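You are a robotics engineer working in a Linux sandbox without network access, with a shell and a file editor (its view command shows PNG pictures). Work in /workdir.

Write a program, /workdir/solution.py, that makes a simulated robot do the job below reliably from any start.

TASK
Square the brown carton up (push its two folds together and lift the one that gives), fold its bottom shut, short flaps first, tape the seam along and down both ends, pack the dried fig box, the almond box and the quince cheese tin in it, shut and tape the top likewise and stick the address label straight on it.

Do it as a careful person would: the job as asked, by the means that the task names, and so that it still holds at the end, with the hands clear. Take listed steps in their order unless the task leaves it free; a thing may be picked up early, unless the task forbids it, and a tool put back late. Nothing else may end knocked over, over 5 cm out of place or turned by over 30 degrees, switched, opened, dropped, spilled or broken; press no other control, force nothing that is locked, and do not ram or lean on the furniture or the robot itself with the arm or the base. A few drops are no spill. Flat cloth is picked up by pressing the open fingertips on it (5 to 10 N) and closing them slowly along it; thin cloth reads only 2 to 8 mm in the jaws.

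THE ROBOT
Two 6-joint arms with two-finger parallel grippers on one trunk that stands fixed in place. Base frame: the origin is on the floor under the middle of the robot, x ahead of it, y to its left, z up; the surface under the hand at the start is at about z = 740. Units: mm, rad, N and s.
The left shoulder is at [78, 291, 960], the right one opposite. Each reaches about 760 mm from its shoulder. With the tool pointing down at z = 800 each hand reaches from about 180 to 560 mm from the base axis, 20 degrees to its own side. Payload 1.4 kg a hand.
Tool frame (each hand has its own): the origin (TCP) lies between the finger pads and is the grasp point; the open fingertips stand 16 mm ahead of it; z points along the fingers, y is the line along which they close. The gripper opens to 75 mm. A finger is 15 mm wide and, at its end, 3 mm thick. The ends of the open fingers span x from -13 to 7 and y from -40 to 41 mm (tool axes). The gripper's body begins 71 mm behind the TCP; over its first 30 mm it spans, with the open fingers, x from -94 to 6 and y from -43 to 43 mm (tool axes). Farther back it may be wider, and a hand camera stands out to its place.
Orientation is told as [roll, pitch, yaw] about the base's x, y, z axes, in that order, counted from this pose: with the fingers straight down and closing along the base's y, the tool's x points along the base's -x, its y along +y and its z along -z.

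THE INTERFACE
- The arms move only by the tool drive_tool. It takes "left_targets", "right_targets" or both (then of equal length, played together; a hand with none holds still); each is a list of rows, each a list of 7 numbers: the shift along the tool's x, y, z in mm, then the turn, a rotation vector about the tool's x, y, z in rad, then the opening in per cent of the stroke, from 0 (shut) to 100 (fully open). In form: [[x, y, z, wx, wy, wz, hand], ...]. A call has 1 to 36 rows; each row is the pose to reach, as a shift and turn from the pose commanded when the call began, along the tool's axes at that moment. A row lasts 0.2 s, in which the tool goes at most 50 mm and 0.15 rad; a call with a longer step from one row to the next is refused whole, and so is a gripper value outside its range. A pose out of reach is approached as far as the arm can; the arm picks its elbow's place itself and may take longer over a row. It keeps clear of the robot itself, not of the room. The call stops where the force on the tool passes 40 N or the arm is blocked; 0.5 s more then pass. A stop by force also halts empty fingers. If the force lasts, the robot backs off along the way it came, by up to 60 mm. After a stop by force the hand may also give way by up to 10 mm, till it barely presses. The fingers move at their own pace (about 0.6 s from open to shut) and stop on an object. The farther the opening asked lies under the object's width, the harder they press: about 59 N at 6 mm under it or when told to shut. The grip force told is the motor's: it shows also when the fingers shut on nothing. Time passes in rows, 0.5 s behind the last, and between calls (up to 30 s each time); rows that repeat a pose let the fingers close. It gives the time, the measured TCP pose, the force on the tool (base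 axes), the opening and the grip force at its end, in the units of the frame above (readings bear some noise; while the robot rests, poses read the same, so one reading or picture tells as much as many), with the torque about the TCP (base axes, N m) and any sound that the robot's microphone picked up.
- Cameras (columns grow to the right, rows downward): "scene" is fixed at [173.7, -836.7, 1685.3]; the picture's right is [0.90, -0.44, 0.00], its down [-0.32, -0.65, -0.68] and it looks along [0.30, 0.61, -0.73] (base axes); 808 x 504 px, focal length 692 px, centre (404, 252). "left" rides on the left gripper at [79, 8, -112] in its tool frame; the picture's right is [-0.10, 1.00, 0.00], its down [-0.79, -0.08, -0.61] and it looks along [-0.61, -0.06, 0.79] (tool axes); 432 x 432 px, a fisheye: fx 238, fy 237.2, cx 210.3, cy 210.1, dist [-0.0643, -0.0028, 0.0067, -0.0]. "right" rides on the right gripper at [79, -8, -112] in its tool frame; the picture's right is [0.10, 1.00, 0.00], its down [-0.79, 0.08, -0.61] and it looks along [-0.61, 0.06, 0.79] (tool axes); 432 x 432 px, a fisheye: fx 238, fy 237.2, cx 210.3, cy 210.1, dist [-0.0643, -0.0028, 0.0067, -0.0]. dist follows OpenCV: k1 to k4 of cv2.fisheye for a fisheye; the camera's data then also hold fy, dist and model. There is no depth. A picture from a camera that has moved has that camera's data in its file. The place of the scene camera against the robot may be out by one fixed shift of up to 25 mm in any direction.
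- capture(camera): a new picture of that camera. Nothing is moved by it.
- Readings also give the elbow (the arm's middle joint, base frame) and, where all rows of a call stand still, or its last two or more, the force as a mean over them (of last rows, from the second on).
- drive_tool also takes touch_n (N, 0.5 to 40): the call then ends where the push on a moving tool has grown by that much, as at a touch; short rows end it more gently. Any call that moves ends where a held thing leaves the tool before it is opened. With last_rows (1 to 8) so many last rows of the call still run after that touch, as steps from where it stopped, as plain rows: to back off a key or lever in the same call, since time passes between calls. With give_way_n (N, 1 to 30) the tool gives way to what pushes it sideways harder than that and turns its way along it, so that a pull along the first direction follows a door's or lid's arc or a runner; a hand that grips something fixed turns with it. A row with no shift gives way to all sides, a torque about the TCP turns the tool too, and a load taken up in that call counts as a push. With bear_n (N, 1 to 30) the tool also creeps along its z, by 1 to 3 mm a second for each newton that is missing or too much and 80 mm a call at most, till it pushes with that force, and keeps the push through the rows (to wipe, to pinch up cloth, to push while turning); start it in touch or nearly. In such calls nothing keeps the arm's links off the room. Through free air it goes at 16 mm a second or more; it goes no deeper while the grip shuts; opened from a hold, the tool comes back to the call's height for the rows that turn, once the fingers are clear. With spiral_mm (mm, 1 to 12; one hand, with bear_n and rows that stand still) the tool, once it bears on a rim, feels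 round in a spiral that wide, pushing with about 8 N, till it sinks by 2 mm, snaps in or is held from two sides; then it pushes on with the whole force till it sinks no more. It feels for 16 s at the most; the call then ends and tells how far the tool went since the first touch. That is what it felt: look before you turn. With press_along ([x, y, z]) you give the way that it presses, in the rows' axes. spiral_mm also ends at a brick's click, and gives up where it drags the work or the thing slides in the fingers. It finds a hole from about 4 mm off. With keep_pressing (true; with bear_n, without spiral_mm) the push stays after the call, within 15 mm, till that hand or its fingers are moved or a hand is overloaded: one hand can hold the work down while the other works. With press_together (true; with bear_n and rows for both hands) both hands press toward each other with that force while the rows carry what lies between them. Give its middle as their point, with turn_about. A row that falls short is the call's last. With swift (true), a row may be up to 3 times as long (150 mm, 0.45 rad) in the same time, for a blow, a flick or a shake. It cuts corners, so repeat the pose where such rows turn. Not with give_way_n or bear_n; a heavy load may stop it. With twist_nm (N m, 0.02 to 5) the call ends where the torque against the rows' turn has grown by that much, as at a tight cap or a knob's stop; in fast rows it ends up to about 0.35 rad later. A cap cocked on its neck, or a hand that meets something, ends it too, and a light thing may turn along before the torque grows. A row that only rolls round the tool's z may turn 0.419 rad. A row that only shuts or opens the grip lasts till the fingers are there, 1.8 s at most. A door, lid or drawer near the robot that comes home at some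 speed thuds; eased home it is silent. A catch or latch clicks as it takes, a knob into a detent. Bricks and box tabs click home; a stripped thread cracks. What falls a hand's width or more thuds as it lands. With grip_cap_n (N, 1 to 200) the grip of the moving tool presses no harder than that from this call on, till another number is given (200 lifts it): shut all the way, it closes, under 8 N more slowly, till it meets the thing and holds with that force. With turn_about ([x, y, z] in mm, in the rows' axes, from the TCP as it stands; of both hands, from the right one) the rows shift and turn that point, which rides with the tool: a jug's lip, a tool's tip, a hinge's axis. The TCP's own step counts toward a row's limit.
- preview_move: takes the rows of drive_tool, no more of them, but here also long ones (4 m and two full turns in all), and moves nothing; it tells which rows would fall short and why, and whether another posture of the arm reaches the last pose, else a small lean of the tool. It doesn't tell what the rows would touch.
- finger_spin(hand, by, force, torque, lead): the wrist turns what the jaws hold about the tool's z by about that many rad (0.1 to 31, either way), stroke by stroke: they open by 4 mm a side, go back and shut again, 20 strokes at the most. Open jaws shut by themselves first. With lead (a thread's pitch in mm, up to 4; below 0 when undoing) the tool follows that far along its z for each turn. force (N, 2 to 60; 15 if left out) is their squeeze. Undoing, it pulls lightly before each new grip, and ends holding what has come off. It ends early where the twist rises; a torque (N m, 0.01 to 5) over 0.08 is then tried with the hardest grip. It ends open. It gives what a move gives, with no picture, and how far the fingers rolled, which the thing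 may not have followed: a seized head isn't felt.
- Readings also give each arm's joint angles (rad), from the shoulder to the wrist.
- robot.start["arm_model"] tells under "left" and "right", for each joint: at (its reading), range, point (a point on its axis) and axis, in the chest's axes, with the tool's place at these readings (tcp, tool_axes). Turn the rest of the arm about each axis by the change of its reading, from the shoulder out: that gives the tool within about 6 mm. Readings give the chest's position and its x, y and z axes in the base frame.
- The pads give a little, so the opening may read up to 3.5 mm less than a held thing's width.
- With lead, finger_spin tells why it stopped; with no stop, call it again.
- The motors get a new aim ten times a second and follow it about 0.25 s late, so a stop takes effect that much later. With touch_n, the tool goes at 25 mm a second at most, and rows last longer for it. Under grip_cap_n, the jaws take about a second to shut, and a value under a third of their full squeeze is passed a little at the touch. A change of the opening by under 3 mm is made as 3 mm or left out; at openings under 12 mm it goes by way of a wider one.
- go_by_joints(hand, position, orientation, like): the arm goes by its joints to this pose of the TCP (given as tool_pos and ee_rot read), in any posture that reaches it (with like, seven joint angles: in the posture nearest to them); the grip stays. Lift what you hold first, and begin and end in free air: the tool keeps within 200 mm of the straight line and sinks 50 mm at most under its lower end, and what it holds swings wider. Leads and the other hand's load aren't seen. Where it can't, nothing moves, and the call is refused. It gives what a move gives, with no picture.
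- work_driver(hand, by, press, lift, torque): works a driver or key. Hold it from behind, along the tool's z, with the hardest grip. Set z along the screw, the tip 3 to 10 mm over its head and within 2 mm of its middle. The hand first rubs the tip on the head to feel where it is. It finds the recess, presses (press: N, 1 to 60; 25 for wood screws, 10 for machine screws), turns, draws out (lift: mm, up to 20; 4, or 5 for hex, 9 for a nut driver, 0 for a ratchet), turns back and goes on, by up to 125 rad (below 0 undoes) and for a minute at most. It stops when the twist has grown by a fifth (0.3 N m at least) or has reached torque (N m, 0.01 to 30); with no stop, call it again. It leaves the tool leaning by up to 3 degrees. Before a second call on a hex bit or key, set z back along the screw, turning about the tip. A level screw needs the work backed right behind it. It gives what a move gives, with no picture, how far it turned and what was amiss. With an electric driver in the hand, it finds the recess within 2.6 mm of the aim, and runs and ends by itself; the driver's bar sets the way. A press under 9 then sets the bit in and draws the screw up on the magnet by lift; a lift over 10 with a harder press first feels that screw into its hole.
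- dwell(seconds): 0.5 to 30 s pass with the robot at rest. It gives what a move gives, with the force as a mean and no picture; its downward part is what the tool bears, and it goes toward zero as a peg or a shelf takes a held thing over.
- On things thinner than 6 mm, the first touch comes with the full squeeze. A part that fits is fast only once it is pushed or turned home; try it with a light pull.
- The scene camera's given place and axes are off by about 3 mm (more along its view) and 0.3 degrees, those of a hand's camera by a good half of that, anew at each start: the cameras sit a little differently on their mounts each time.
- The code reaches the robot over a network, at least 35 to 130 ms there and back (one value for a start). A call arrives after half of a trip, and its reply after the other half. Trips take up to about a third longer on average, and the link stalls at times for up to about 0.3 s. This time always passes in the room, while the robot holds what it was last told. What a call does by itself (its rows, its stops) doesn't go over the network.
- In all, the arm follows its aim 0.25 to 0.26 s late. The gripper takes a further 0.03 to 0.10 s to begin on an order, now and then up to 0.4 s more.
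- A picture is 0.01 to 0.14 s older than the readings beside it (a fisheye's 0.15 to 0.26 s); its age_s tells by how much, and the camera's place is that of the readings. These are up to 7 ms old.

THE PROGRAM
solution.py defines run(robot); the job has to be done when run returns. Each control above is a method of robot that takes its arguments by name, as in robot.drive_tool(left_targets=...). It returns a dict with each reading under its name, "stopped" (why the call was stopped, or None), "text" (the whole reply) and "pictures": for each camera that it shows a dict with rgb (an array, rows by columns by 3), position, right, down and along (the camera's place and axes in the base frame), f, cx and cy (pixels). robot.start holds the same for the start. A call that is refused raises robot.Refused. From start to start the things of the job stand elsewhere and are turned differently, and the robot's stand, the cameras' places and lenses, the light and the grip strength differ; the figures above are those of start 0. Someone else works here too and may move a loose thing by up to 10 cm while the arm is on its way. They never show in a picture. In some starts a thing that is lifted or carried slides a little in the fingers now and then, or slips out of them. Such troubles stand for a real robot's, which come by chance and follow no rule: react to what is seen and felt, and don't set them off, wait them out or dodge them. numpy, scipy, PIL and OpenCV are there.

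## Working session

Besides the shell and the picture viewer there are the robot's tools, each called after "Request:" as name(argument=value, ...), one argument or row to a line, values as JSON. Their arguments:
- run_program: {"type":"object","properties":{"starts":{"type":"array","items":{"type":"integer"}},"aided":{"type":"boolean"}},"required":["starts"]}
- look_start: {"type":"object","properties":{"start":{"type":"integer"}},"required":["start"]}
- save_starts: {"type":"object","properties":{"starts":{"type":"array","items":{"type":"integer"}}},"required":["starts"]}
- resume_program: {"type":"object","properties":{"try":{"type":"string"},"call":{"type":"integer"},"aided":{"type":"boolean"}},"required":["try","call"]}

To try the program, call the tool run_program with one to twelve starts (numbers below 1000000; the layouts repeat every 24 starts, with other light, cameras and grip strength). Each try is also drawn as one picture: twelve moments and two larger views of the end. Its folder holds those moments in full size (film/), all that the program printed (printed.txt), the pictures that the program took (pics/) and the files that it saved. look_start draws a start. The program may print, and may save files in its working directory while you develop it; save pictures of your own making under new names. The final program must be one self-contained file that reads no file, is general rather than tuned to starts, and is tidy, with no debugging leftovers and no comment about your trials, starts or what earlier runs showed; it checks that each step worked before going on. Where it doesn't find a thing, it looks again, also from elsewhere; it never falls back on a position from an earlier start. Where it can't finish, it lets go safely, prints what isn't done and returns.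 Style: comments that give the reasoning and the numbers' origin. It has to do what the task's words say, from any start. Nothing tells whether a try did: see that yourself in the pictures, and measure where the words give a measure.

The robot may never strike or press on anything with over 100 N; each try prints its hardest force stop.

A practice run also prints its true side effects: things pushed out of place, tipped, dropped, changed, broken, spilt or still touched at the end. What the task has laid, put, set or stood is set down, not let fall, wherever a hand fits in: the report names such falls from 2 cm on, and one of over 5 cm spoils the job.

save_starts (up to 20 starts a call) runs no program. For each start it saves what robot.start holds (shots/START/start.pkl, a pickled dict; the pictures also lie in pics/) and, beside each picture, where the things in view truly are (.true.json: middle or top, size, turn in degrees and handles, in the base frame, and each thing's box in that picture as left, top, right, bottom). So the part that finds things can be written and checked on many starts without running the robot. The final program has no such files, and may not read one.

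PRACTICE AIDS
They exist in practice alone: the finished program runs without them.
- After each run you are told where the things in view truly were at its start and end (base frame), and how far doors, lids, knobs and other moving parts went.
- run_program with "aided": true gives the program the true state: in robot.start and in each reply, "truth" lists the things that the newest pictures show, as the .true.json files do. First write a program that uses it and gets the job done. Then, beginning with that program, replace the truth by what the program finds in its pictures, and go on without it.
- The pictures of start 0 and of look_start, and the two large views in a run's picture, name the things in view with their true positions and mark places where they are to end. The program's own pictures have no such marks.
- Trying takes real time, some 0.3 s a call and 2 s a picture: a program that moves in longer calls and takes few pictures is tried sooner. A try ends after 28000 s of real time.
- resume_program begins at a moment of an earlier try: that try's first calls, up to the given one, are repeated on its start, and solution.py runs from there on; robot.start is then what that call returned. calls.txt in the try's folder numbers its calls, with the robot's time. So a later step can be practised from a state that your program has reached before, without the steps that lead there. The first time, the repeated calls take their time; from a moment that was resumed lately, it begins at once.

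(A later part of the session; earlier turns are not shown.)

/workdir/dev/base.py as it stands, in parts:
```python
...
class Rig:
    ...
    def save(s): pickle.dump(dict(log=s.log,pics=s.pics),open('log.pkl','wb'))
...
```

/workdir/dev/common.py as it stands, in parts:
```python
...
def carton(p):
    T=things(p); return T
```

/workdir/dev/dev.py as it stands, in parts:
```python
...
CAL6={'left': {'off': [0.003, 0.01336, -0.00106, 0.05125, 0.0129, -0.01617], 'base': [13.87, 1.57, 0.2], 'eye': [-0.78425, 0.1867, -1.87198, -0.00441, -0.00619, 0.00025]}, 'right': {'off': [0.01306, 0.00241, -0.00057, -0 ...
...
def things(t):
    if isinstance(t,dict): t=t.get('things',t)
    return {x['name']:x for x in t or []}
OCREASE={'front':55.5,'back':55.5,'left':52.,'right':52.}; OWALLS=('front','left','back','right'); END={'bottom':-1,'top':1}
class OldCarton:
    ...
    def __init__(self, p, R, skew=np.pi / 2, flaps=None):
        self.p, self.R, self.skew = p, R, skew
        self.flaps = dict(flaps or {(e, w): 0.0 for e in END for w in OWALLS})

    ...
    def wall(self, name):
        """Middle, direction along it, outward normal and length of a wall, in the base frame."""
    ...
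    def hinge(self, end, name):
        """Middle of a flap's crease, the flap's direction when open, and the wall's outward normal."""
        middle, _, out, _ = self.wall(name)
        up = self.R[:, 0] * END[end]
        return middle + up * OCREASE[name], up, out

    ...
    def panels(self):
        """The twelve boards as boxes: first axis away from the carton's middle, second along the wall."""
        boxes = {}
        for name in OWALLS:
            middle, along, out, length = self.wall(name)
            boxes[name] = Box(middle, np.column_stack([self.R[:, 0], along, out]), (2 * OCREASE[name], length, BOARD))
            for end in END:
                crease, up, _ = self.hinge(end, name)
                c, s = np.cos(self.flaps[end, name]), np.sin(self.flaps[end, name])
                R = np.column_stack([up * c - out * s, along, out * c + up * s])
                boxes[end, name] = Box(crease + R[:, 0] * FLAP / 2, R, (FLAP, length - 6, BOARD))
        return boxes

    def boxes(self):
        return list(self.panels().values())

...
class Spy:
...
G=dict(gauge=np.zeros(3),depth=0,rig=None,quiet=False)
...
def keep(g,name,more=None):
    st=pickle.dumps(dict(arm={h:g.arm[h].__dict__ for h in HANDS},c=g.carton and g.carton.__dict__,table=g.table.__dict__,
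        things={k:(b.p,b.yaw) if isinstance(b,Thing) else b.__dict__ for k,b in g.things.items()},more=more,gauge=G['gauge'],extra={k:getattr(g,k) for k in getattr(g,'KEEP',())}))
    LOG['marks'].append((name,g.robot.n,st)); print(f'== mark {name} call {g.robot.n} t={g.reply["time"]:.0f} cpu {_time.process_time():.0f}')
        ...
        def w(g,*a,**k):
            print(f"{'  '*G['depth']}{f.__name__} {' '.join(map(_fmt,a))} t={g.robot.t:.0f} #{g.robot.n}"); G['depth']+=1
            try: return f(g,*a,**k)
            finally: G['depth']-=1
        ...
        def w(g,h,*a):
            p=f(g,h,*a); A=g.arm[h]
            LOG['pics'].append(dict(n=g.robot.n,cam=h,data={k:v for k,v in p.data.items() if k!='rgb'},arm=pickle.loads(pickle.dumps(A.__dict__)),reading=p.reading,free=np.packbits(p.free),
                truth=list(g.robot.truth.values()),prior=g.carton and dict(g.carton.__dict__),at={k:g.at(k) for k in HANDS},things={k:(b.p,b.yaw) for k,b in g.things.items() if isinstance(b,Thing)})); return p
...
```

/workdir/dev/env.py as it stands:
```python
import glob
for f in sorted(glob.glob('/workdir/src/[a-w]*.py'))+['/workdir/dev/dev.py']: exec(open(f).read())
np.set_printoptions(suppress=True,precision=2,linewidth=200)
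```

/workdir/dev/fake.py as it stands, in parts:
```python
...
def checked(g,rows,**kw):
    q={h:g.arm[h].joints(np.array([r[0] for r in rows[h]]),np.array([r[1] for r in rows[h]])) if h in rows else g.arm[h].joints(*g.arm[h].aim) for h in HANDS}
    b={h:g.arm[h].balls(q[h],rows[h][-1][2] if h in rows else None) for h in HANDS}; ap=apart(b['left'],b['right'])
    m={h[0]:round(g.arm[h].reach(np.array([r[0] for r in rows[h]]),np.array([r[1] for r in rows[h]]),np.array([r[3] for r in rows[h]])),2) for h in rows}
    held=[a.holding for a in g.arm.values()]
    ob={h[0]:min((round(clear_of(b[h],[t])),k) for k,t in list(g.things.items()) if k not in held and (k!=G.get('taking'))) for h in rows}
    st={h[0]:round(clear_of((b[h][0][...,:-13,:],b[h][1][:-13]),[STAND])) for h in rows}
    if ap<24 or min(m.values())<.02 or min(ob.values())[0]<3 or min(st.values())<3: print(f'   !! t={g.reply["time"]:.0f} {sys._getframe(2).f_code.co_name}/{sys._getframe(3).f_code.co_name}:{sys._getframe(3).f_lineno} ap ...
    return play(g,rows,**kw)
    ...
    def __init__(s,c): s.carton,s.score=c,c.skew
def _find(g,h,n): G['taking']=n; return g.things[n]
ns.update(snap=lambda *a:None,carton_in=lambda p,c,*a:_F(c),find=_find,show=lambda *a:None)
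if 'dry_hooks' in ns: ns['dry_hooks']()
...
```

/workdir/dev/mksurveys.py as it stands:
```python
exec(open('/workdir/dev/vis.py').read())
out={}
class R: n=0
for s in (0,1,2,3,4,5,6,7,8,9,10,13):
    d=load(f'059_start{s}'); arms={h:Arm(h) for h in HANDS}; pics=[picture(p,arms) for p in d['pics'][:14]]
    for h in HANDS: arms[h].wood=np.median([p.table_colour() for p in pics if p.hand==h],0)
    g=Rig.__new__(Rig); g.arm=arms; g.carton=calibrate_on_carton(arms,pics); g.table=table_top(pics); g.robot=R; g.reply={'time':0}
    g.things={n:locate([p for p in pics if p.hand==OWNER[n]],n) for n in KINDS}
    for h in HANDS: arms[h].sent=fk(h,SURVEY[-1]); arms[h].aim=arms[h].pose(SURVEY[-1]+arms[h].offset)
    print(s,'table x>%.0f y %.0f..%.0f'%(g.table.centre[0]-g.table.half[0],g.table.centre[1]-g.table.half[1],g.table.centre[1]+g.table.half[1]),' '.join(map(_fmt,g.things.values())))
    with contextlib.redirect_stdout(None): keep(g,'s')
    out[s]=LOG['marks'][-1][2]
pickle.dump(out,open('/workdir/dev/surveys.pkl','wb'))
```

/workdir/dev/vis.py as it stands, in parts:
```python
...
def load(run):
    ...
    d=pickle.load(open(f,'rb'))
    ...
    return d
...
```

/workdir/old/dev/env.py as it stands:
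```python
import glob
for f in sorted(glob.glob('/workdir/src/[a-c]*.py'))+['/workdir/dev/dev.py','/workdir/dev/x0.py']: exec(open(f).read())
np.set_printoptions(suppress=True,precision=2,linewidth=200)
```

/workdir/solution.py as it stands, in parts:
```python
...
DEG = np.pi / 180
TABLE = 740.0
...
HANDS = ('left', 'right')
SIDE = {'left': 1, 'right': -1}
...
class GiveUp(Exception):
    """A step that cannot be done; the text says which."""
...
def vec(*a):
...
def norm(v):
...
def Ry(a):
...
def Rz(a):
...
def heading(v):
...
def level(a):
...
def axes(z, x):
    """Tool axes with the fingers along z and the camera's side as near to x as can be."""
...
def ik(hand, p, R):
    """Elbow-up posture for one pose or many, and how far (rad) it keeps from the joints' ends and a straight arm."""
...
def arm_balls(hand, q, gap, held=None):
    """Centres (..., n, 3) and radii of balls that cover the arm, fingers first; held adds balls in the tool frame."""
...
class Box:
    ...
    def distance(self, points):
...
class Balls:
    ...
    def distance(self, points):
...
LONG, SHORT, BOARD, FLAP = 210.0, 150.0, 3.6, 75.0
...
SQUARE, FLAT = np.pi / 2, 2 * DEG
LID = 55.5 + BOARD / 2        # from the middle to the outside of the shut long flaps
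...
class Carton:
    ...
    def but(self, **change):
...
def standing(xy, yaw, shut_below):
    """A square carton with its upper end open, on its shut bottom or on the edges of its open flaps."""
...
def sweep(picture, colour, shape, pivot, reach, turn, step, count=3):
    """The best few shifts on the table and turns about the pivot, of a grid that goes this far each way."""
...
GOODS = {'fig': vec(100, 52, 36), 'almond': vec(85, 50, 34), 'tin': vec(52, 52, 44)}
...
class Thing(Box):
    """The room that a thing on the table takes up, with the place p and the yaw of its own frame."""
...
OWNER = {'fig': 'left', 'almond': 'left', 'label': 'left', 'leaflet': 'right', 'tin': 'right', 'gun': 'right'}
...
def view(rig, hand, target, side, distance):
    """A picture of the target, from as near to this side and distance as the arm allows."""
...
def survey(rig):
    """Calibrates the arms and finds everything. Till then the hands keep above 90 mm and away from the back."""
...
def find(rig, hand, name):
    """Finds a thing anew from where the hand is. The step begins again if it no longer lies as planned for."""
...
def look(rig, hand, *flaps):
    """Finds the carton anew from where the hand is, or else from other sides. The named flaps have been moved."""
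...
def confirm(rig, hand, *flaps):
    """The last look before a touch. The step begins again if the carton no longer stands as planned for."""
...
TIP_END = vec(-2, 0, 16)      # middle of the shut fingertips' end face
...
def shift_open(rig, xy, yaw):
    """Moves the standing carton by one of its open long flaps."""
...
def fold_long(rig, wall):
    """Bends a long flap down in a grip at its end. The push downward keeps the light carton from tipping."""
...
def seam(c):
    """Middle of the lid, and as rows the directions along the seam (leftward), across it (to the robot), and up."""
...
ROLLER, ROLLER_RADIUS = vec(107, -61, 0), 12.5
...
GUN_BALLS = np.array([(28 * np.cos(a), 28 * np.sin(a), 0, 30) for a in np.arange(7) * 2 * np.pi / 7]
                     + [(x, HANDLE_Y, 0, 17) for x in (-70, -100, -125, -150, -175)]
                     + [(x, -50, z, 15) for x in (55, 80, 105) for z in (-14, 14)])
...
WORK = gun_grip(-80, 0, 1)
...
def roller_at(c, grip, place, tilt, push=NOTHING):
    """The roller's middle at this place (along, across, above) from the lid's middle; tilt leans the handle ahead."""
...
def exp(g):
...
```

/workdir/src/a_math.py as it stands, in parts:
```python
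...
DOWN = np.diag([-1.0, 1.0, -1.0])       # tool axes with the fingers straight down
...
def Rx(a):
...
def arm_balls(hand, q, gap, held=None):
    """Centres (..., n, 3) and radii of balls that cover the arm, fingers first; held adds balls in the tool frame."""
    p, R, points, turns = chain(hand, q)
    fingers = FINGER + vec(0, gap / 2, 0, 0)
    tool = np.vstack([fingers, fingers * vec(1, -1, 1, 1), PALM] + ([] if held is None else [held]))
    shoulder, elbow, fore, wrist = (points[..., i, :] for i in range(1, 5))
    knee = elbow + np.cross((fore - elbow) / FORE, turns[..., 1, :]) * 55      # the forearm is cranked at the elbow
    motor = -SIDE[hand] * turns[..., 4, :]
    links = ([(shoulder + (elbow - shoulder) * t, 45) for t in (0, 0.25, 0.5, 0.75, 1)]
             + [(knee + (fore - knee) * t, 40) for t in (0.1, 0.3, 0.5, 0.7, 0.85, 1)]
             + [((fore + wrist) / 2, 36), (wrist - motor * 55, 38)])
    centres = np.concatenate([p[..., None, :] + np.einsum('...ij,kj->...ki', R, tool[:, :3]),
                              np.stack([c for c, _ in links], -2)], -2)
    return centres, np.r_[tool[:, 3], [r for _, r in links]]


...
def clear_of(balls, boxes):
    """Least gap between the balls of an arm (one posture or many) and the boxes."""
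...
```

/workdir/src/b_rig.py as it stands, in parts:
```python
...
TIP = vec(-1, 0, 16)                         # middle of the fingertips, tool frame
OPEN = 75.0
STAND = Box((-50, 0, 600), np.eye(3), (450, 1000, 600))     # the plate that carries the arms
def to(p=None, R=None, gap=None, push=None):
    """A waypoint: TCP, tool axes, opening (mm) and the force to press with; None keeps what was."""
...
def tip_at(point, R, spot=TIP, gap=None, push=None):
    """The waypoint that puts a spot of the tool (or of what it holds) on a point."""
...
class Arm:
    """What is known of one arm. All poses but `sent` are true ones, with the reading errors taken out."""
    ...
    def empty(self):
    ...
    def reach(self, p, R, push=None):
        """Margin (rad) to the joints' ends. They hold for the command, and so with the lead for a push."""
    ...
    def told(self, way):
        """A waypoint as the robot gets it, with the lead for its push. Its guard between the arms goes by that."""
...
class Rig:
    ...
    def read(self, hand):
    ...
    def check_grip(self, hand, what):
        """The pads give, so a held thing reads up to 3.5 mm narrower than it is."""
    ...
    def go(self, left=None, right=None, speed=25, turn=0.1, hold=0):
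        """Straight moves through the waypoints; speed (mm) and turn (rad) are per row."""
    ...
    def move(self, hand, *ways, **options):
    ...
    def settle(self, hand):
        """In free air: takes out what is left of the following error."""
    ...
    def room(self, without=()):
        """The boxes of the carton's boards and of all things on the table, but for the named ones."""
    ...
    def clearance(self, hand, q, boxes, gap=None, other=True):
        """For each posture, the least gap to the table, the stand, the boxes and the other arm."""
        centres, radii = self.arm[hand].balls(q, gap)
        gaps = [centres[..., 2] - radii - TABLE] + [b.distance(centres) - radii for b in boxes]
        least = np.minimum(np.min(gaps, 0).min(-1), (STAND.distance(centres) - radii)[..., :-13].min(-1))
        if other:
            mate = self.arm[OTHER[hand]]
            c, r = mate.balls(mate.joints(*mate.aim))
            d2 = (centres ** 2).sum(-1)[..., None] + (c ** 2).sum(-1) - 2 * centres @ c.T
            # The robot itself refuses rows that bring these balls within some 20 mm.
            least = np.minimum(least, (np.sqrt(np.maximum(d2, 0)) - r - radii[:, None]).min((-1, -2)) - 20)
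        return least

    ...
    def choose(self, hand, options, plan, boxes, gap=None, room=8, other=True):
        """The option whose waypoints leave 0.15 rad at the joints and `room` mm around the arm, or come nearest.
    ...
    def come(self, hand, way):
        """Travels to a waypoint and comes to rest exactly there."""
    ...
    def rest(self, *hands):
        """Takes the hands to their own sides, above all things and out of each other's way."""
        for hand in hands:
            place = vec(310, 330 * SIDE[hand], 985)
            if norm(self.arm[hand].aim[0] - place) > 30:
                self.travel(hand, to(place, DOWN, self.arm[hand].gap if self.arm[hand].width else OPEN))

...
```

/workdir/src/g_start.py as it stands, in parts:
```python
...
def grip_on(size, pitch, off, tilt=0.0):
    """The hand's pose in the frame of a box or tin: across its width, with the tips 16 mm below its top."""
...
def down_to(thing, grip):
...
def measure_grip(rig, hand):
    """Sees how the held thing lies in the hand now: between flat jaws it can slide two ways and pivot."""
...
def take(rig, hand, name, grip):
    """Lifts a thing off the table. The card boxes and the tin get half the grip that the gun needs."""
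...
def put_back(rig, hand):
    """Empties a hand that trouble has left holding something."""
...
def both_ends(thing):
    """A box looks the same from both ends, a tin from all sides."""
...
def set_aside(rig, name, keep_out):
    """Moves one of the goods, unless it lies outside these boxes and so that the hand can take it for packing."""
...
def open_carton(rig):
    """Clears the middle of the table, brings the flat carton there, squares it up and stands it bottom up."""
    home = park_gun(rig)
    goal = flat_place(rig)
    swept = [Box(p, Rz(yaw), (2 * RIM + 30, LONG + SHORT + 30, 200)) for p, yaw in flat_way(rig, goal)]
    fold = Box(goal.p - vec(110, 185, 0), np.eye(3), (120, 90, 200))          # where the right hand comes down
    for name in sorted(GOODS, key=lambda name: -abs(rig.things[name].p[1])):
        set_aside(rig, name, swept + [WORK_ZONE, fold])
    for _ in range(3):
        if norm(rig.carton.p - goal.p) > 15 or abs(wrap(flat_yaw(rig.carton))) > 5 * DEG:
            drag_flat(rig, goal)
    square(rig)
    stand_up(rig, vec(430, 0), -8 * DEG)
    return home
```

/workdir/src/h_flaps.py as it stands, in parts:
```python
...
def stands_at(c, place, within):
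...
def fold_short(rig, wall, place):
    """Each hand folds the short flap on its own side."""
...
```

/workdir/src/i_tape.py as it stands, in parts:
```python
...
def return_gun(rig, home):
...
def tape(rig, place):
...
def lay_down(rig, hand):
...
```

```bash
cd /workdir && cat > src/j_turn.py <<'E'


# ---------------------------------------------------------------- turning the carton over

def tumble(rig, ahead, y, yaw):
    """Tips the carton a quarter turn away from the robot, pinched between the fingertips on its short walls.

    The pinched spot lies on the line from the lower far edge through the centre of gravity, so that the carton hangs
    by it with this edge down. The edge slides while the carton is raised and lowered, and sticks while it goes over
    the top; the hands roll along with it.
    """
    force, rise, fall = 5.5, -10 * DEG, 26 * DEG

    def pinched():
        """The spot, and its distance and angle from that edge. The shut flaps put the weight 11 mm off the middle."""
        c = rig.carton
        forward, corners = level(c.yaw), np.vstack([box.corners() for box in c.boxes()])
        edge = c.p + forward * ((corners - c.p) @ forward).max() + Z * (TABLE - c.p[2])
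        arm = 1.42 * (c.place(0, 0, -11) - edge)
        return edge + arm, norm(arm), np.arctan2(arm @ forward, arm[2])

    def state(turned):
        """The middle between the fingertips and the carton's yaw when it has turned this far."""
        (centre, radius, first), start = pinched(), rig.carton.yaw
        share = min(turned / (rise - first), 1)
        swing = radius * (np.sin(np.clip(first + turned, rise, fall)) - np.sin(rise))
        p = centre + (vec(ahead, y, 0) - centre) * share + level(yaw) * swing
        return vec(p[0], p[1], TABLE + radius * np.cos(first + turned)), start + (yaw - start) * share

    def way(hand, how, turned, off=0.0, push=0.0, bear=0.0):
        (lean, roll), (p, turn) = how, state(turned)
        out = level(turn + np.pi / 2) * SIDE[hand]
        # The tips only grip on an upright face while the fingers point less than 17 degrees downward.
        R = axes(level(turn) * np.sin(lean) - out * np.cos(lean) - Z * 0.17, -Z) @ Rz(SIDE[hand] * (roll - turned))
        return tip_at(p + out * (END + 2 + off), R, TIP_END, 0, Z * bear - out * push)

    angles, how = np.linspace(0, SQUARE, 13), {}
    options = [(lean / 200 + abs(roll - 45) / 400, (lean * DEG, roll * DEG))
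               for lean, roll in product(range(0, 46, 5), range(0, 91, 15))]
    for hand in HANDS:
        rig.arm[hand].spot = TIP_END
        plan = lambda o: [way(hand, o, a, 0, force) for a in angles[::2]] + [way(hand, o, a, 30) for a in angles[::12]]
        how[hand], = rig.choose(hand, options, plan, list(rig.things.values()), 0, room=15, other=False)[1]
    both = lambda angles, *a: {h: [way(h, how[h], angle, *a) for angle in angles] for h in HANDS}
    for hand in HANDS:
        rig.come(hand, way(hand, how[hand], 0, 30))
    confirm(rig, 'right')
    rig.go(**both([0], 8), speed=10)
    rig.go(**both([0], -2), speed=3)
    rig.go(**both([0], -3, force), hold=1)
    for part, bear in zip(np.split(angles[1:], 4), (1.0, 0.3, 0.0, 0.5)):
        rig.go(**both(part, -3, force, bear), speed=9, turn=0.07, hold=1)
    rig.go(**both([SQUARE], -3, force, -0.5), hold=1)
    rig.go(**both([SQUARE], 0))
    rig.go(**both([SQUARE], 30), speed=8, hold=1)
    c, turn = rig.carton, Rz(yaw) @ Ry(SQUARE) @ Rz(-rig.carton.yaw)
    rig.carton = c.but(p=state(SQUARE)[0] + turn @ (c.p - pinched()[0]), R=turn @ c.R)
    look(rig, 'right')


@persistent
def turn_over(rig):
    """Stands the carton on its taped end."""
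    for _ in range(4):
        if rig.carton.R[2, 2] > -0.7:
            tumble(rig, 400, -15, 0)
    c = rig.carton
    if c.R[2, 2] > -0.7:
        raise GiveUp('the carton does not turn over')
    rig.carton = standing(c.p[:2], c.yaw, True).but(skew=np.pi - c.skew)
E
sed -i 's/arm = 1.42 \* (c.place(0, 0, -11) - edge)/arm = 1.42 * (c.place(0, 0, -11) - edge)/' src/j_turn.py
cat > src/k_pack.py <<'E'


# ---------------------------------------------------------------- the goods

# Where each is set down: across and along the carton, and the hand's tilt, which keeps it off the far wall. The tin
# stays 50 mm from the end, under the short flap's sweep. The near ones cannot be tilted, for the wrist's motor.
PLACES = {'fig': (37, -18, 20 * DEG), 'almond': (-20, -46, -DEG), 'tin': (-20, 29, -DEG)}
# Hand and camera are 203 mm long and only fit in, with 9 mm to spare, when leaning and this far off the middle.
PITCH, OFF_MIDDLE = 18 * DEG, 31


def packing_grip(name):
    return grip_on(GOODS[name], PITCH, 0 if name == 'tin' else OFF_MIDDLE + PLACES[name][1] * SIDE[OWNER[name]])


@persistent
def pack(rig, name, place):
    """Sets one of the goods on the carton's floor, with the carton at this place."""
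    hand, size, (across, along, tilt) = OWNER[name], GOODS[name], PLACES[name]
    arm, grip = rig.arm[hand], packing_grip(name)

    def way(height, gap=None):
        c = rig.carton
        # Above the rim, where the arm is at its longest, the hand leans toward the robot.
        R = c.R @ Ry(-np.interp(height, [45, 130], [tilt, 8 * DEG])) @ Rz(-SIDE[hand] * SQUARE)
        low = size[1] / 2 * abs(np.sin(tilt)) + size[2] / 2 * np.cos(tilt)
        p = c.place(np.interp(height, [45, 130], [across, 5]), along, 2 * BOARD - LID + low + height)
        return to(p + R @ arm.grip[0], R @ arm.grip[1], gap)

    if not stands_at(rig.carton, place, 20):
        put_back(rig, hand)
        shift_open(rig, place)
    if not arm.holding:
        set_aside(rig, name, rig.carton.boxes())
        rig.things[name], = rig.choose(hand, [(0, t) for t in both_ends(rig.things[name])], lambda t: down_to(t, grip),
                                       rig.room([name]), OPEN, other=False)[1]
        take(rig, hand, name, grip)
    rig.come(hand, way(200))
    measure_grip(rig, hand)
    confirm(rig, hand)
    rig.move(hand, way(175), way(130), way(85), speed=12)
    rig.move(hand, way(45), speed=8, hold=1)
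    rig.settle(hand)
    rig.check_grip(hand, name)
    rig.move(hand, way(4), speed=7, hold=1)
    way_out = [way(45), way(130), way(175)]
    arm.empty()
    rig.move(hand, to(gap=size[1] + 7), hold=3)
    del rig.things[name]
    rig.move(hand, *way_out, speed=12, hold=1)
    look(rig, hand)
E
cat > src/l_label.py <<'E'


# ---------------------------------------------------------------- the label

LABEL_PINCH = vec(-40, 0, 0)      # in its frame: 17 mm into the 23 mm that stand out over the feeder


def on_label(pose, dip, swing, camera, back=0.0, above=0.0, gap=None):
    """The fingers lie over and under the label's near end; pose is its middle and the way to its far end."""
    z = Rz(pose[1] + swing) @ vec(np.cos(dip), 0, -np.sin(dip))
    return tip_at(pose[0] + Rz(pose[1]) @ LABEL_PINCH - level(pose[1] + swing) * back + Z * above,
                  axes(z, camera * np.cross(Z, z)), TIP, gap)


@persistent
def stick_label(rig):
    """Puts the label on the far flap, as the leaflet shows, with its long side along the seam."""
    def goal():
        middle, (along, across, _) = seam(rig.carton)
        return middle - across * 31, heading(-along)

    rig.rest('right')
    view(rig, 'left', rig.things['label'].p, vec(-0.4, 0, 1), 200)
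    label = find(rig, 'left', 'label')
    pose = label.p, label.yaw
    options = [(abs(dip - 15) / 100 + abs(swing) / 100, dip * DEG, swing * DEG, camera)
               for dip, swing, camera in product(range(5, 41, 5), range(-30, 31, 10), (1, -1))]
    lay = lambda height, *o: on_label(goal(), 14 * DEG, *o, np.sqrt(97 ** 2 - min(height, 45) ** 2) - 97, height)
    plan = lambda dip, *o: [on_label(pose, dip, *o, 45), on_label(pose, dip, *o), on_label(pose, dip, *o, 30, 50),
                            lay(70, *o), lay(25, *o)]
    dip, *how = rig.choose('left', options, plan, rig.room(['label']), 30)[1]
    rig.arm['left'].spot = TIP
    rig.come('left', on_label(pose, dip, *how, 45, 0, 30))
    rig.move('left', on_label(pose, dip, *how), speed=8, hold=1)
    rig.move('left', to(gap=0), hold=4)
    rig.move('left', on_label(pose, dip, *how, 5, 20), speed=5, hold=1)
    rig.move('left', on_label(pose, dip, *how, 30, 50), on_label(pose, dip, *how, 50, 100), speed=8, hold=1)
    rig.arm['left'].held = np.array([(0, 0, z, 40) for z in (40, 85)])
    rig.come('left', lay(80, *how))
    view(rig, 'right', goal()[0] + Z * 20, vec(-0.3, -1, 0.8), 260)
    look(rig, 'right')
    rig.move('left', *[lay(height, *how) for height in (50, 38, 26, 14)], speed=6, hold=1)
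    rig.arm['left'].held = None
    middle, along = goal()[0], seam(rig.carton)[1][0]

    def dab(at, height, gap=None, down=0.0):
        return tip_at(middle + along * at + Z * height, axes(-Z + 0.45 * along, along), TIP, gap, -down * Z)

    rig.arm['right'].spot = TIP
    rig.come('right', dab(-35, 30, 45))
    rig.move('right', dab(-35, 0), dab(-35, -2, down=8), speed=6, hold=1)
    rig.move('left', to(gap=10), hold=3)
    rig.move('left', on_label(goal(), 14 * DEG, *how, 25, 17), on_label(goal(), 14 * DEG, *how, 60, 30), speed=6, hold=1)
    rig.rest('left')
    at = -35
    for new in (-50, -15, 5, 25, 48):
        rig.move('right', dab(at, 0), dab(at, 12), dab(new, 12), dab(new, 0), dab(new, -2, down=8), speed=6, hold=1)
        at = new
    rig.move('right', dab(at, 0), dab(at, 40), speed=10)
    view(rig, 'right', middle, vec(-0.3, -0.6, 1), 220)
E
cat > src/m_job.py <<'E'


# ---------------------------------------------------------------- the job

# The carton's places (x, y and yaw), chosen for the arms' reach.
STOOD = vec(430, 0), -8 * DEG
BOTTOM = vec(442, -88), 8 * DEG
LEFT_PACKS = vec(425, 20), -15 * DEG
TOP = vec(450, -110), 7 * DEG
E
sed -i 's/stand_up(rig, vec(430, 0), -8 \* DEG)/stand_up(rig, *STOOD)/' src/g_start.py
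sed -i "s/^TRACED=.*/TRACED='survey park_gun set_aside take put drag_flat square stand_up shift_open crease overbend bend_long hold_shut hold_beside tape lay_tape tumble pack stick_label return_gun search view'.split()/" dev/dev.py
cat > dev/z3.py <<'E'
STAGES=[('survey',lambda g:survey(g)),('open',lambda g:G.update(home=open_carton(g))),
 ('bshort',lambda g:[fold_short(g,w,STOOD) for w in('right','left')]),('blong',lambda g:[fold_long(g,w,BOTTOM) for w in('far','near')]),
 ('btape',lambda g:(tape(g,BOTTOM),lay_down(g,'right'),inspect(g))),('over',lambda g:turn_over(g)),
 ('packed',lambda g:(pack(g,'fig',LEFT_PACKS),pack(g,'almond',LEFT_PACKS),pack(g,'tin',TOP))),
 ('tshort',lambda g:[fold_short(g,w,TOP) for w in('right','left')]),('tlong',lambda g:[fold_long(g,w,TOP) for w in('far','near')]),
 ('ttape',lambda g:(tape(g,TOP),lay_down(g,'right'),inspect(g))),('label',lambda g:stick_label(g)),('done',lambda g:(return_gun(g,G['home']),g.rest(*HANDS)))]
def inspect(g):
    mid,S=seam(g.carton); g.rest('right')
    view(g,'left',mid+S[0]*100-Z*10,S[0]+.8*Z,250); g.rest('left')
    view(g,'right',mid-S[0]*100-Z*10,-S[0]+.8*Z,250)
def stages(g,last):
    names=[n for n,_ in STAGES]; more=getattr(g,'more',None) or dict(stage='survey' if g.carton else None)
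    if more.get('home'): G['home']=Thing('gun',*more['home'])
    for n,f in STAGES[names.index(more['stage'])+1 if more['stage'] else 0:names.index(last)+1]:
        f(g); keep(g,n,dict(stage=n,home=G.get('home') and (G['home'].p,G['home'].yaw)))
E
cat > dev/b.sh <<'E'
#!/bin/bash
# usage: b.sh exp.py|stage [run mark]
cd /workdir
if [ -f "$1" ]; then cat src/[a-w]*.py dev/dev.py dev/z3.py $1 > solution.py; else (cat src/[a-w]*.py dev/dev.py dev/z3.py; echo "def exp(g): stages(g,'$1')") > solution.py; fi
python3 - "$2" "$3" >> solution.py <<'G'
import sys,pickle,glob
st=None;n=0
if sys.argv[1]:
    run=glob.glob(f'/workdir/runs/{sys.argv[1]}' if 'start' in sys.argv[1] else f'/workdir/runs/{sys.argv[1]}*')[0]; d=pickle.load(open(run+'/log.pkl','rb'))
    _,n,st=[m for m in d['marks'] if m[0]==sys.argv[2]][-1]; print('resume',run.split('/')[-1],'call',n,file=sys.stderr)
print(f'ST={st!r}\nN0={n}')
G
python3 -c "import ast;ast.parse(open('/workdir/solution.py').read())"
E
python3 - <<'E'
def sub(f,a,b,n=1):
    s=open(f).read(); assert s.count(a)>=1,(f,a); open(f,'w').write(s.replace(a,b) if n==0 else s.replace(a,b,n))
sub('/workdir/dev/fake.py',"find=_find,","find=_find,measure_grip=lambda *a:None,")
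sub('/workdir/dev/fake.py',"def _find(g,h,n)","ns['Rig'].miss=lambda *a:np.zeros(3)\ndef _find(g,h,n)")
sub('/workdir/src/b_rig.py','''        for hand in hands:
            place = vec(310, 330 * SIDE[hand], 985)
''','''        for hand in hands:
            place = vec(310, 330 * SIDE[hand], 985)
''')
E
export OMP_NUM_THREADS=1; python3 dev/mksurveys.py | cut -c1-200
cat > dev/s3.py <<'E'
exec(open('/workdir/dev/env.py').read())
def balls(h,w,gap=22,held=None): q,m=ik(h,w[0],w[1]); return m,arm_balls(h,q,gap,held)
held=np.c_[(GUN_BALLS[:,:3]-WORK[0])@WORK[1],GUN_BALLS[:,3]]; r=12.5
arm=Arm('right'); arm.spot=(ROLLER-WORK[0])@WORK[1]
for top in (False,True):
  res=[]
  for x,y,yaw,steep in product(range(430,491,15),range(-150,-69,20),(0,4,8,12,16,20),(74,78,82)):
    c=standing((x,y),yaw*DEG,top); s=steep*DEG
    st=[(-END-r-45,-55,0,0,0),(-END-r+9,-55,0,5.5,0),(-END-r,14,0,2,0),(-70,r,0,1,-6),(-30,r,0,1,-6),(0,r,.2*s,1,-6),(35,r,.45*s,1,-6),(65,r,.7*s,1,-5),(END-14,r,s,1,-5),(END+r+10,0,s,0,0),(END+r-8,-55,s,-4.5,0),(END+r+20,-60,s,0,0),(END+r+15,-45,35*DEG,0,0),(END+r+50,-10,35*DEG,0,0),(END+r+60,70,35*DEG,0,0)]
    W=[roller_at(c,WORK,vec(t,0,z),ti,vec(a,0,u)) for t,z,ti,a,u in st]
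    m=[min(ik('right',w[0],w[1])[1],ik('right',*arm.told(w)[:2])[1]) for w in W]
    d=[(lambda b:(STAND.distance(b[0])-b[1])[:-13].min())(balls('right',w)[1]) for w in W]
    res.append((round(min(min(m)/.15,min(d)/20),2),x,y,yaw,steep,round(min(m),2),int(np.argmin(m)),round(min(d)),int(np.argmin(d))))
  print(top); 
  for x in range(430,491,15): print(*[tuple(map(float,k)) for k in sorted([k for k in res if k[1]==x])[::-1][:3]])
  print([tuple(map(float,k)) for k in res if k[1:4] in((445,-90,8),(445,-110,8),(460,-110,8))])
E
python3 dev/s3.py | sed 's/\.0\([,)]\)/\1/g'
```

```text
0 table x>310 y -720..560 fig@[367 176]69 almond@[437 338]-49 tin@[ 386 -337]-0 label@[592 242]-0 gun@[ 549 -402]11 leaflet@[782 -81]0
1 table x>190 y -720..560 fig@[264 253]48 almond@[419 194]87 tin@[ 234 -309]-0 label@[506 270]15 gun@[ 458 -326]26 leaflet@[624 -71]-0
2 table x>270 y -670..610 fig@[378 197]60 almond@[472 250]81 tin@[ 424 -241]-0 label@[551 263]-3 gun@[ 527 -386]11 leaflet@[715  -7]-9
3 table x>270 y -760..510 fig@[396  83]5 almond@[375 218]-50 tin@[ 353 -351]-0 label@[500 231]31 gun@[ 560 -480]25 leaflet@[689 -78]-17
4 table x>190 y -850..600 fig@[418 220]-64 almond@[351 343]22 tin@[ 277 -310]0 label@[548 260]19 gun@[ 518 -371]-4 leaflet@[674  37]2
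5 table x>350 y -710..560 fig@[423 216]-62 almond@[482 340]-1 tin@[ 415 -231]0 label@[648 283]6 gun@[ 692 -362]-14 leaflet@[788   0]-12
6 table x>310 y -760..510 fig@[357 111]-84 almond@[417 291]-80 tin@[ 390 -383]0 label@[595 202]-0 gun@[ 552 -447]10 leaflet@[ 784 -124]0
7 table x>250 y -670..610 fig@[346 255]78 almond@[320 393]-39 tin@[ 336 -250]-0 label@[531 302]-25 gun@[ 595 -352]6 leaflet@[733  52]2
8 table x>300 y -660..620 fig@[461 410]16 almond@[382 234]-82 tin@[ 385 -283]-0 label@[586 305]0 gun@[ 552 -345]11 leaflet@[776 -20]1
9 table x>310 y -710..560 fig@[448 144]-1 almond@[587 145]-34 tin@[ 351 -301]0 label@[587 297]0 gun@[ 635 -360]24 leaflet@[696   3]-12
10 table x>240 y -760..510 fig@[479 161]-32 almond@[379 284]56 tin@[ 350 -392]-0 label@[606 136]-5 gun@[ 607 -441]4 leaflet@[714 -85]-1
13 table x>250 y -720..560 fig@[456 189]-75 almond@[372 359]56 tin@[ 317 -307]0 label@[579 190]-17 gun@[ 489 -450]-15 leaflet@[ 709 -123]-4Traceback (most recent call last):
  File "/workdir/dev/s3.py", line 9, in <module>
    st=[(-END-r-45,-55,0,0,0),(-END-r+9,-55,0,5.5,0),(-END-r,14,0,2,0),(-70,r,0,1,-6),(-30,r,0,1,-6),(0,r,.2*s,1,-6),(35,r,.45*s,1,-6),(65,r,.7*s,1,-5),(END-14,r,s,1,-5),(END+r+10,0,s,0,0),(END+r-8,-55,s,-4.5,0),(END+r+20,-60,s,0,0),(END+r+15,-45,35*DEG,0,0),(END+r+50,-10,35*DEG,0,0),(END+r+60,70,35*DEG,0,0)]
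         ^^^^
TypeError: bad operand type for unary -: 'dict'
```

```bash
cd /workdir && export OMP_NUM_THREADS=1; sed -i "s/END={'bottom':-1,'top':1}/OEND={'bottom':-1,'top':1}/; s/for e in END/for e in OEND/g; s/for end in END/for end in OEND/; s/\* END\[end\]/* OEND[end]/" dev/dev.py; grep -n "END" dev/dev.py | cut -c1-120; python3 dev/s3.py | sed 's/\.0\([,)]\)/\1/g'
```

```text
11:OCREASE={'front':55.5,'back':55.5,'left':52.,'right':52.}; OWALLS=('front','left','back','right'); OEND={'bottom':-1,
20:        self.flaps = dict(flaps or {(e, w): 0.0 for e in OEND for w in OWALLS})
43:        up = self.R[:, 0] * OEND[end]
58:            for end in OEND:
74:    for e in OEND:
215:        finally: print(f'END t={spy.t:.0f} calls {spy.n} cpu {_time.process_time():.0f}'); pickle.dump(LOG,open('log
False
(1.93, 430, -150, 12, 74, 0.29, 10, 41, 11) (1.85, 430, -130, 12, 74, 0.28, 10, 41, 11) (1.76, 430, -110, 12, 74, 0.26, 10, 41, 11)
(2.14, 445, -150, 12, 74, 0.32, 10, 48, 11) (2.04, 445, -130, 12, 74, 0.31, 10, 48, 11) (1.95, 445, -110, 12, 74, 0.29, 10, 48, 11)
(2.34, 460, -150, 12, 74, 0.35, 10, 58, 11) (2.29, 460, -150, 12, 78, 0.34, 10, 46, 11) (2.25, 460, -70, 16, 74, 0.34, 10, 45, 11)
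(2.69, 475, -130, 16, 74, 0.41, 10, 54, 11) (2.69, 475, -150, 16, 74, 0.43, 10, 54, 11) (2.63, 475, -110, 16, 74, 0.39, 10, 54, 11)
(3.04, 490, -150, 16, 74, 0.46, 10, 64, 11) (2.92, 490, -130, 16, 74, 0.44, 10, 64, 11) (2.82, 490, -110, 16, 74, 0.42, 10, 64, 11)
[(1.67, 445, -110, 8, 74, 0.25, 10, 63, 11), (1.64, 445, -110, 8, 78, 0.25, 10, 53, 11), (1.61, 445, -110, 8, 82, 0.24, 10, 44, 11), (1.59, 445, -90, 8, 74, 0.24, 10, 63, 11), (1.55, 445, -90, 8, 78, 0.23, 10, 53, 11), (1.52, 445, -90, 8, 82, 0.23, 10, 44, 11), (1.85, 460, -110, 8, 74, 0.28, 10, 74, 11), (1.81, 460, -110, 8, 78, 0.27, 10, 65, 11), (1.78, 460, -110, 8, 82, 0.27, 10, 57, 11)]
True
(1.41, 430, -150, 4, 74, 0.21, 10, 45, 11) (1.38, 430, -150, 4, 78, 0.21, 10, 44, 11) (1.35, 430, -150, 4, 82, 0.2, 10, 44, 11)
(1.82, 445, -150, 8, 74, 0.28, 10, 36, 11) (1.77, 445, -130, 8, 74, 0.26, 10, 36, 11) (1.77, 445, -150, 8, 78, 0.27, 10, 35, 11)
(2.05, 460, -150, 8, 74, 0.31, 10, 51, 11) (2.01, 460, -150, 8, 78, 0.3, 10, 50, 11) (1.97, 460, -150, 8, 82, 0.3, 10, 50, 11)
(2.24, 475, -150, 8, 74, 0.34, 10, 66, 11) (2.2, 475, -90, 12, 74, 0.33, 10, 44, 11) (2.2, 475, -110, 12, 74, 0.35, 10, 44, 11)
(2.72, 490, -150, 12, 74, 0.41, 10, 59, 11) (2.65, 490, -150, 12, 78, 0.4, 10, 58, 11) (2.61, 490, -130, 12, 74, 0.39, 10, 59, 11)
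[(1.67, 445, -110, 8, 74, 0.25, 10, 36, 11), (1.64, 445, -110, 8, 78, 0.25, 10, 35, 11), (1.61, 445, -110, 8, 82, 0.24, 10, 35, 11), (1.59, 445, -90, 8, 74, 0.24, 10, 36, 11), (1.55, 445, -90, 8, 78, 0.23, 10, 35, 11), (1.52, 445, -90, 8, 82, 0.23, 10, 35, 11), (1.85, 460, -110, 8, 74, 0.28, 10, 51, 11), (1.81, 460, -110, 8, 78, 0.27, 10, 50, 11), (1.78, 460, -110, 8, 82, 0.27, 10, 50, 11)]
```

```bash
cd /workdir && export OMP_NUM_THREADS=1; cat > dev/s4.py <<'E'
exec(open('/workdir/dev/env.py').read())
d=pickle.load(open('/workdir/runs/057_start6/log.pkl','rb'))
for e in d['log']:
    r=e['r']
    if 'right_tool_pos' in r and 953<r['time']<980:
        ro,pi,ya=r['right_ee_rot']; q=ik('right',vec(*r['right_tool_pos']),Rz(ya)@Ry(pi)@Rx(ro)@DOWN)[0]+CAL6['right']['off']
        c,rad=arm_balls('right',q,22); D=STAND.distance(c)-rad
        print(round(r['time']),[k[:30] for k in r if 'leant' in k],np.round(D[-13:]),np.round(c[-4]),np.round(c[-3]),np.round(c[-1]),round(D[:-13].min()))
E
python3 dev/s4.py; grep -h "leant" runs/*/log.txt | cut -c1-100 | head -20; python3 -c "
from PIL import Image
Image.open('/workdir/runs/057_start6/pics/520_scene.png').resize((1616,1008),Image.BICUBIC).save('/workdir/v/s.png')"
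```

```text
954 [] [ 15.  36.  57.  79. 100. 132.  95.  58.  25.   6.   1.  17.  50.] [207. 128. 932.] [216. 153. 904.] [240. 223. 959.] 39
955 [] [ 15.  36.  56.  77.  98. 129.  91.  54.  21.   4.   3.  20.  49.] [210. 126. 927.] [218. 151. 899.] [243. 221. 954.] 42
957 [] [ 15.  33.  51.  70.  88. 118.  79.  42.  10.  -1.   5.  22.  42.] [212. 125. 913.] [220. 150. 884.] [245. 219. 939.] 44
958 [] [ 15.  33.  51.  69.  87. 116.  76.  39.   7.  -3.   4.  21.  39.] [211. 124. 908.] [219. 147. 879.] [244. 217. 934.] 43
960 ['the right forearm leant on som'] [15. 28. 40. 53. 65. 94. 54. 18. -6. -1.  7. 24. 35.] [214. 127. 885.] [222. 151. 856.] [247. 218. 913.] 46
962 ['the right forearm leant on som'] [ 15.  22.  28.  35.  41.  72.  35.  -0. -13.  -5.   4.  20.  30.] [210. 139. 871.] [219. 164. 842.] [243. 235. 896.] 42
965 [] [ 15.  22.  28.  35.  41.  72.  35.  -0. -13.  -5.   4.  20.  30.] [210. 139. 871.] [219. 164. 842.] [243. 234. 896.] 42
970 [] [ 15.  21.  28.  34.  41.  72.  34.  -0. -13.  -5.   4.  20.  30.] [210. 139. 871.] [219. 164. 842.] [243. 235. 896.] 42
974 ['the right forearm leant on som'] [ 15.  65. 116. 166. 216. 241. 200. 159. 119.  91.  66.  79. 132.] [ 215.   21. 1025.] [225.  42. 994.] [ 258.  109. 1048.] 96
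979 [] [ 15.  61. 106. 157. 216. 272. 273. 282. 299. 316. 336. 351. 414.] [ 478. -317. 1086.] [ 512. -319. 1067.] [ 602. -322. 1048.] 355
   >> the left forearm leant on something, up to 9 N : 
   >> the left forearm leant on something, up to 9 N : 
   >> the left forearm leant on something, up to 6 N : 
   >> #195 t=423 the left upper arm leant on something, up to 11 N : 
   >> #198 t=425 the left upper arm leant on something, up to 6 N : 
   >> #199 t=426 the left upper arm leant on something, up to 4 N : 
   >> #200 t=427 the right forearm leant on something, up to 4 N : 
   >> #201 t=428 the right forearm leant on something, up to 4 N : 
   >> #203 t=431 the left upper arm leant on something, up to 11 N : 
   >> #204 t=432 the left upper arm leant on something, up to 6 N : 
   >> #205 t=434 the left upper arm leant on something, up to 5 N : 
   >> #325 t=658 the right forearm leant on something, up to 4 N : 
   >> #452 t=952 the right forearm leant on something, up to 13 N : 
   >> #453 t=956 the right forearm leant on something, up to 10 N : 
   >> #465 t=960 the right forearm leant on something, up to 6 N : 
   >> #468 t=962 the right forearm leant on something, up to 5 N : 
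   >> #471 t=974 the right forearm leant on something, up to 7 N : 
```

View /workdir/v/s.png

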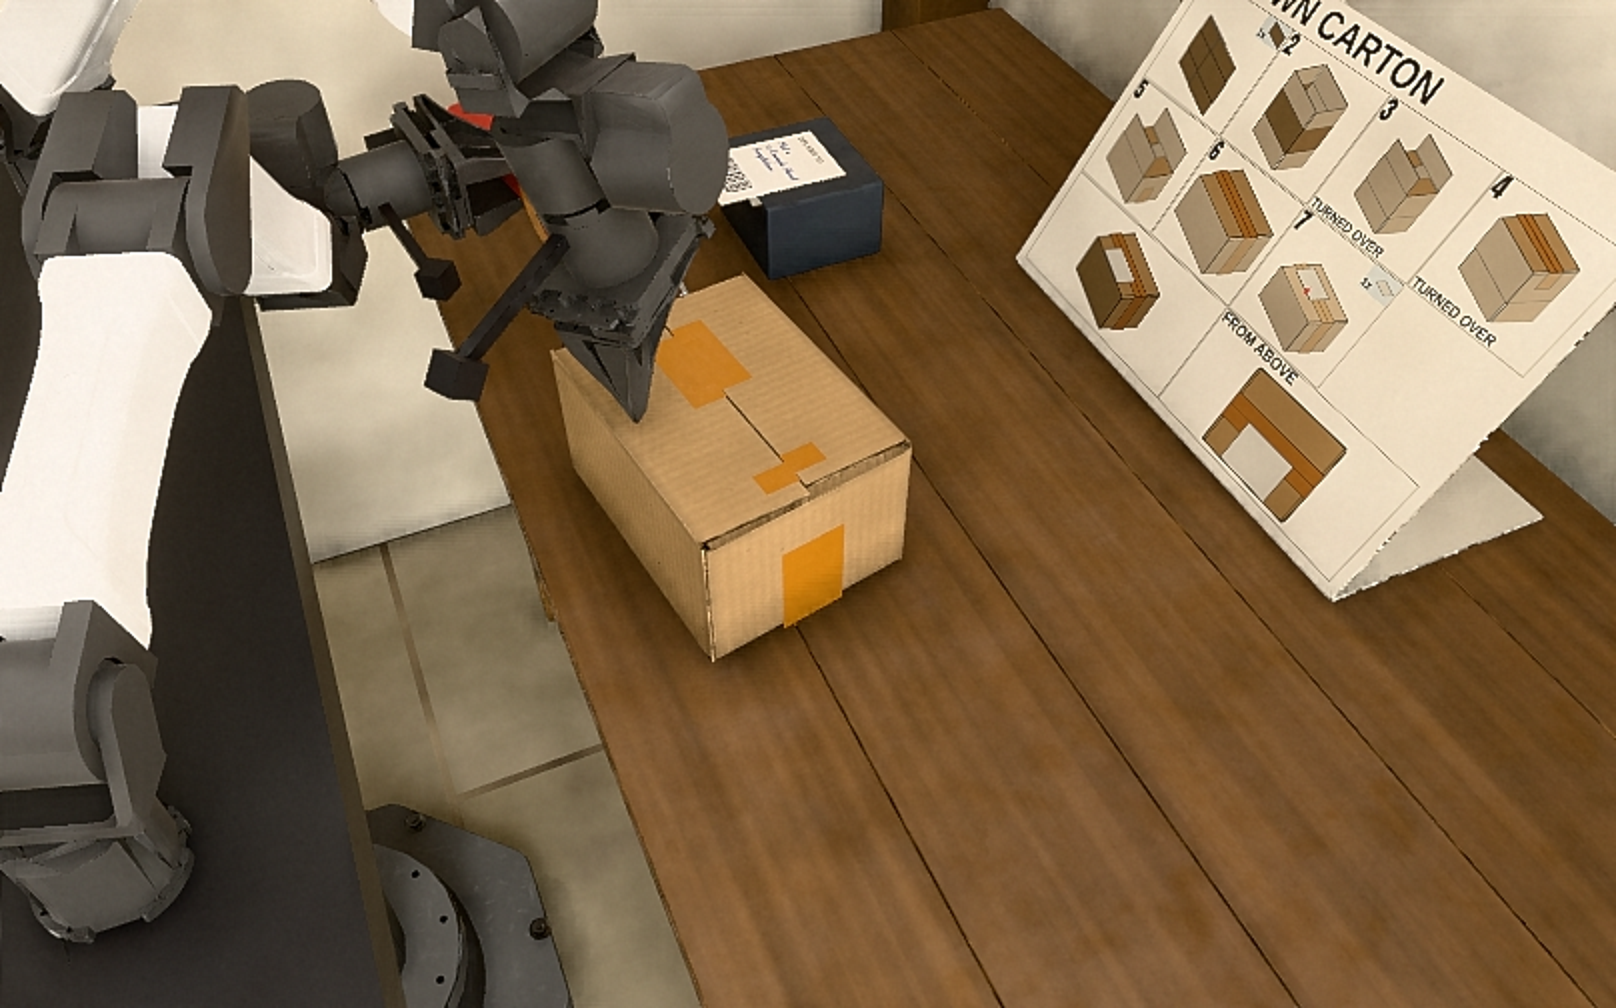

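```bash
cd /workdir && export OMP_NUM_THREADS=1; python3 - <<'E'
def sub(f,a,b,n=1):
    s=open(f).read(); assert s.count(a)>=1,(f,a); open(f,'w').write(s.replace(a,b) if n==0 else s.replace(a,b,n))
sub('src/a_math.py','''    links = ([(shoulder + (elbow - shoulder) * t, 45) for t in (0, 0.25, 0.5, 0.75, 1)]
             + [(knee + (fore - knee) * t, 40) for t in (0.1, 0.3, 0.5, 0.7, 0.85, 1)]
             + [((fore + wrist) / 2, 36), (wrist - motor * 55, 38)])
''','''    links = ([(wrist - motor * 55, 38), ((fore + wrist) / 2, 36)]
             + [(knee + (fore - knee) * t, 40) for t in (1, 0.85, 0.7, 0.5, 0.3, 0.1)]
             + [(shoulder + (elbow - shoulder) * t, 45) for t in (1, 0.75, 0.5, 0.25, 0)])
''')
sub('src/a_math.py','that cover the arm, fingers first;','that cover the arm, the shoulder last;')
sub('src/b_rig.py','''(STAND.distance(centres) - radii)[..., :-13].min(-1))''','''(STAND.distance(centres - self.arm[hand].shift) - radii)[..., :-2].min(-1))''')
sub('dev/fake.py',"clear_of((b[h][0][...,:-13,:],b[h][1][:-13]),[STAND])","clear_of((b[h][0][...,:-2,:]-g.arm[h].shift,b[h][1][:-2]),[STAND])")
sub('dev/s3.py','[:-13]','[:-2]'); sub('dev/s3.py','range(430,491,15),range(-150,-69,20),(0,4,8,12,16,20),(74,78,82)','range(430,506,15),range(-170,-69,20),(-4,0,4,8,12),(74,80)');sub('dev/s3.py','range(430,491,15)','range(430,506,15)')
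E
python3 dev/s3.py | sed 's/\.0\([,)]\)/\1/g'
```

```text
False
(1.52, 430, -130, 8, 74, 0.24, 10, 30, 11) (1.52, 430, -170, 4, 74, 0.23, 10, 39, 11) (1.51, 430, -150, 8, 74, 0.25, 10, 30, 11)
(1.78, 445, -150, 8, 74, 0.28, 10, 36, 11) (1.77, 445, -130, 8, 74, 0.26, 10, 36, 11) (1.76, 445, -170, 8, 74, 0.3, 10, 35, 11)
(2.11, 460, -170, 8, 74, 0.33, 10, 42, 11) (2.05, 460, -150, 8, 74, 0.31, 10, 43, 11) (1.95, 460, -130, 8, 74, 0.29, 10, 43, 11)
(2.36, 475, -170, 8, 74, 0.35, 10, 51, 11) (2.24, 475, -150, 8, 74, 0.34, 10, 51, 11) (2.13, 475, -130, 8, 74, 0.32, 10, 52, 11)
(2.54, 490, -170, 8, 74, 0.38, 10, 60, 11) (2.42, 490, -150, 8, 74, 0.36, 10, 61, 11) (2.4, 490, -90, 12, 74, 0.36, 10, 48, 11)
(2.79, 505, -130, 12, 74, 0.42, 10, 56, 11) (2.77, 505, -150, 12, 74, 0.44, 10, 55, 11) (2.73, 505, -170, 12, 74, 0.46, 10, 55, 11)
[(1.67, 445, -110, 8, 74, 0.25, 10, 36, 11), (0.87, 445, -110, 8, 80, 0.24, 10, 17, 11), (1.59, 445, -90, 8, 74, 0.24, 10, 37, 11), (0.9, 445, -90, 8, 80, 0.23, 10, 18, 11), (1.85, 460, -110, 8, 74, 0.28, 10, 44, 11), (1.34, 460, -110, 8, 80, 0.27, 10, 27, 11)]
True
(1.07, 430, -170, 0, 74, 0.19, 10, 21, 11) (1.05, 430, -150, 0, 74, 0.17, 10, 21, 11) (1.02, 430, -130, 0, 74, 0.16, 10, 20, 11)
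(1.44, 445, -170, 0, 74, 0.22, 10, 33, 11) (1.37, 445, -170, 0, 80, 0.21, 10, 27, 11) (1.33, 445, -150, 0, 74, 0.2, 10, 32, 11)
(1.61, 460, -170, 0, 74, 0.24, 10, 44, 11) (1.56, 460, -170, 0, 80, 0.23, 10, 37, 11) (1.5, 460, -150, 0, 74, 0.22, 10, 44, 11)
(1.86, 475, -170, 4, 74, 0.31, 10, 37, 11) (1.85, 475, -150, 4, 74, 0.29, 10, 37, 11) (1.84, 475, -130, 4, 74, 0.28, 10, 37, 11)
(2.24, 490, -170, 4, 74, 0.34, 10, 49, 11) (2.12, 490, -150, 4, 74, 0.32, 10, 49, 11) (2.08, 490, -170, 4, 80, 0.33, 10, 42, 11)
(2.41, 505, -170, 4, 74, 0.36, 10, 60, 11) (2.35, 505, -170, 4, 80, 0.35, 10, 49, 11) (2.28, 505, -150, 4, 74, 0.34, 10, 52, 11)
[(-0.13, 445, -110, 8, 74, 0.25, 10, -3, 11), (-0.53, 445, -110, 8, 80, 0.24, 10, -11, 11), (-0.19, 445, -90, 8, 74, 0.24, 10, -4, 11), (-0.52, 445, -90, 8, 80, 0.23, 10, -10, 11), (0.38, 460, -110, 8, 74, 0.28, 10, 8, 11), (0.09, 460, -110, 8, 80, 0.27, 10, 2, 11)]
```

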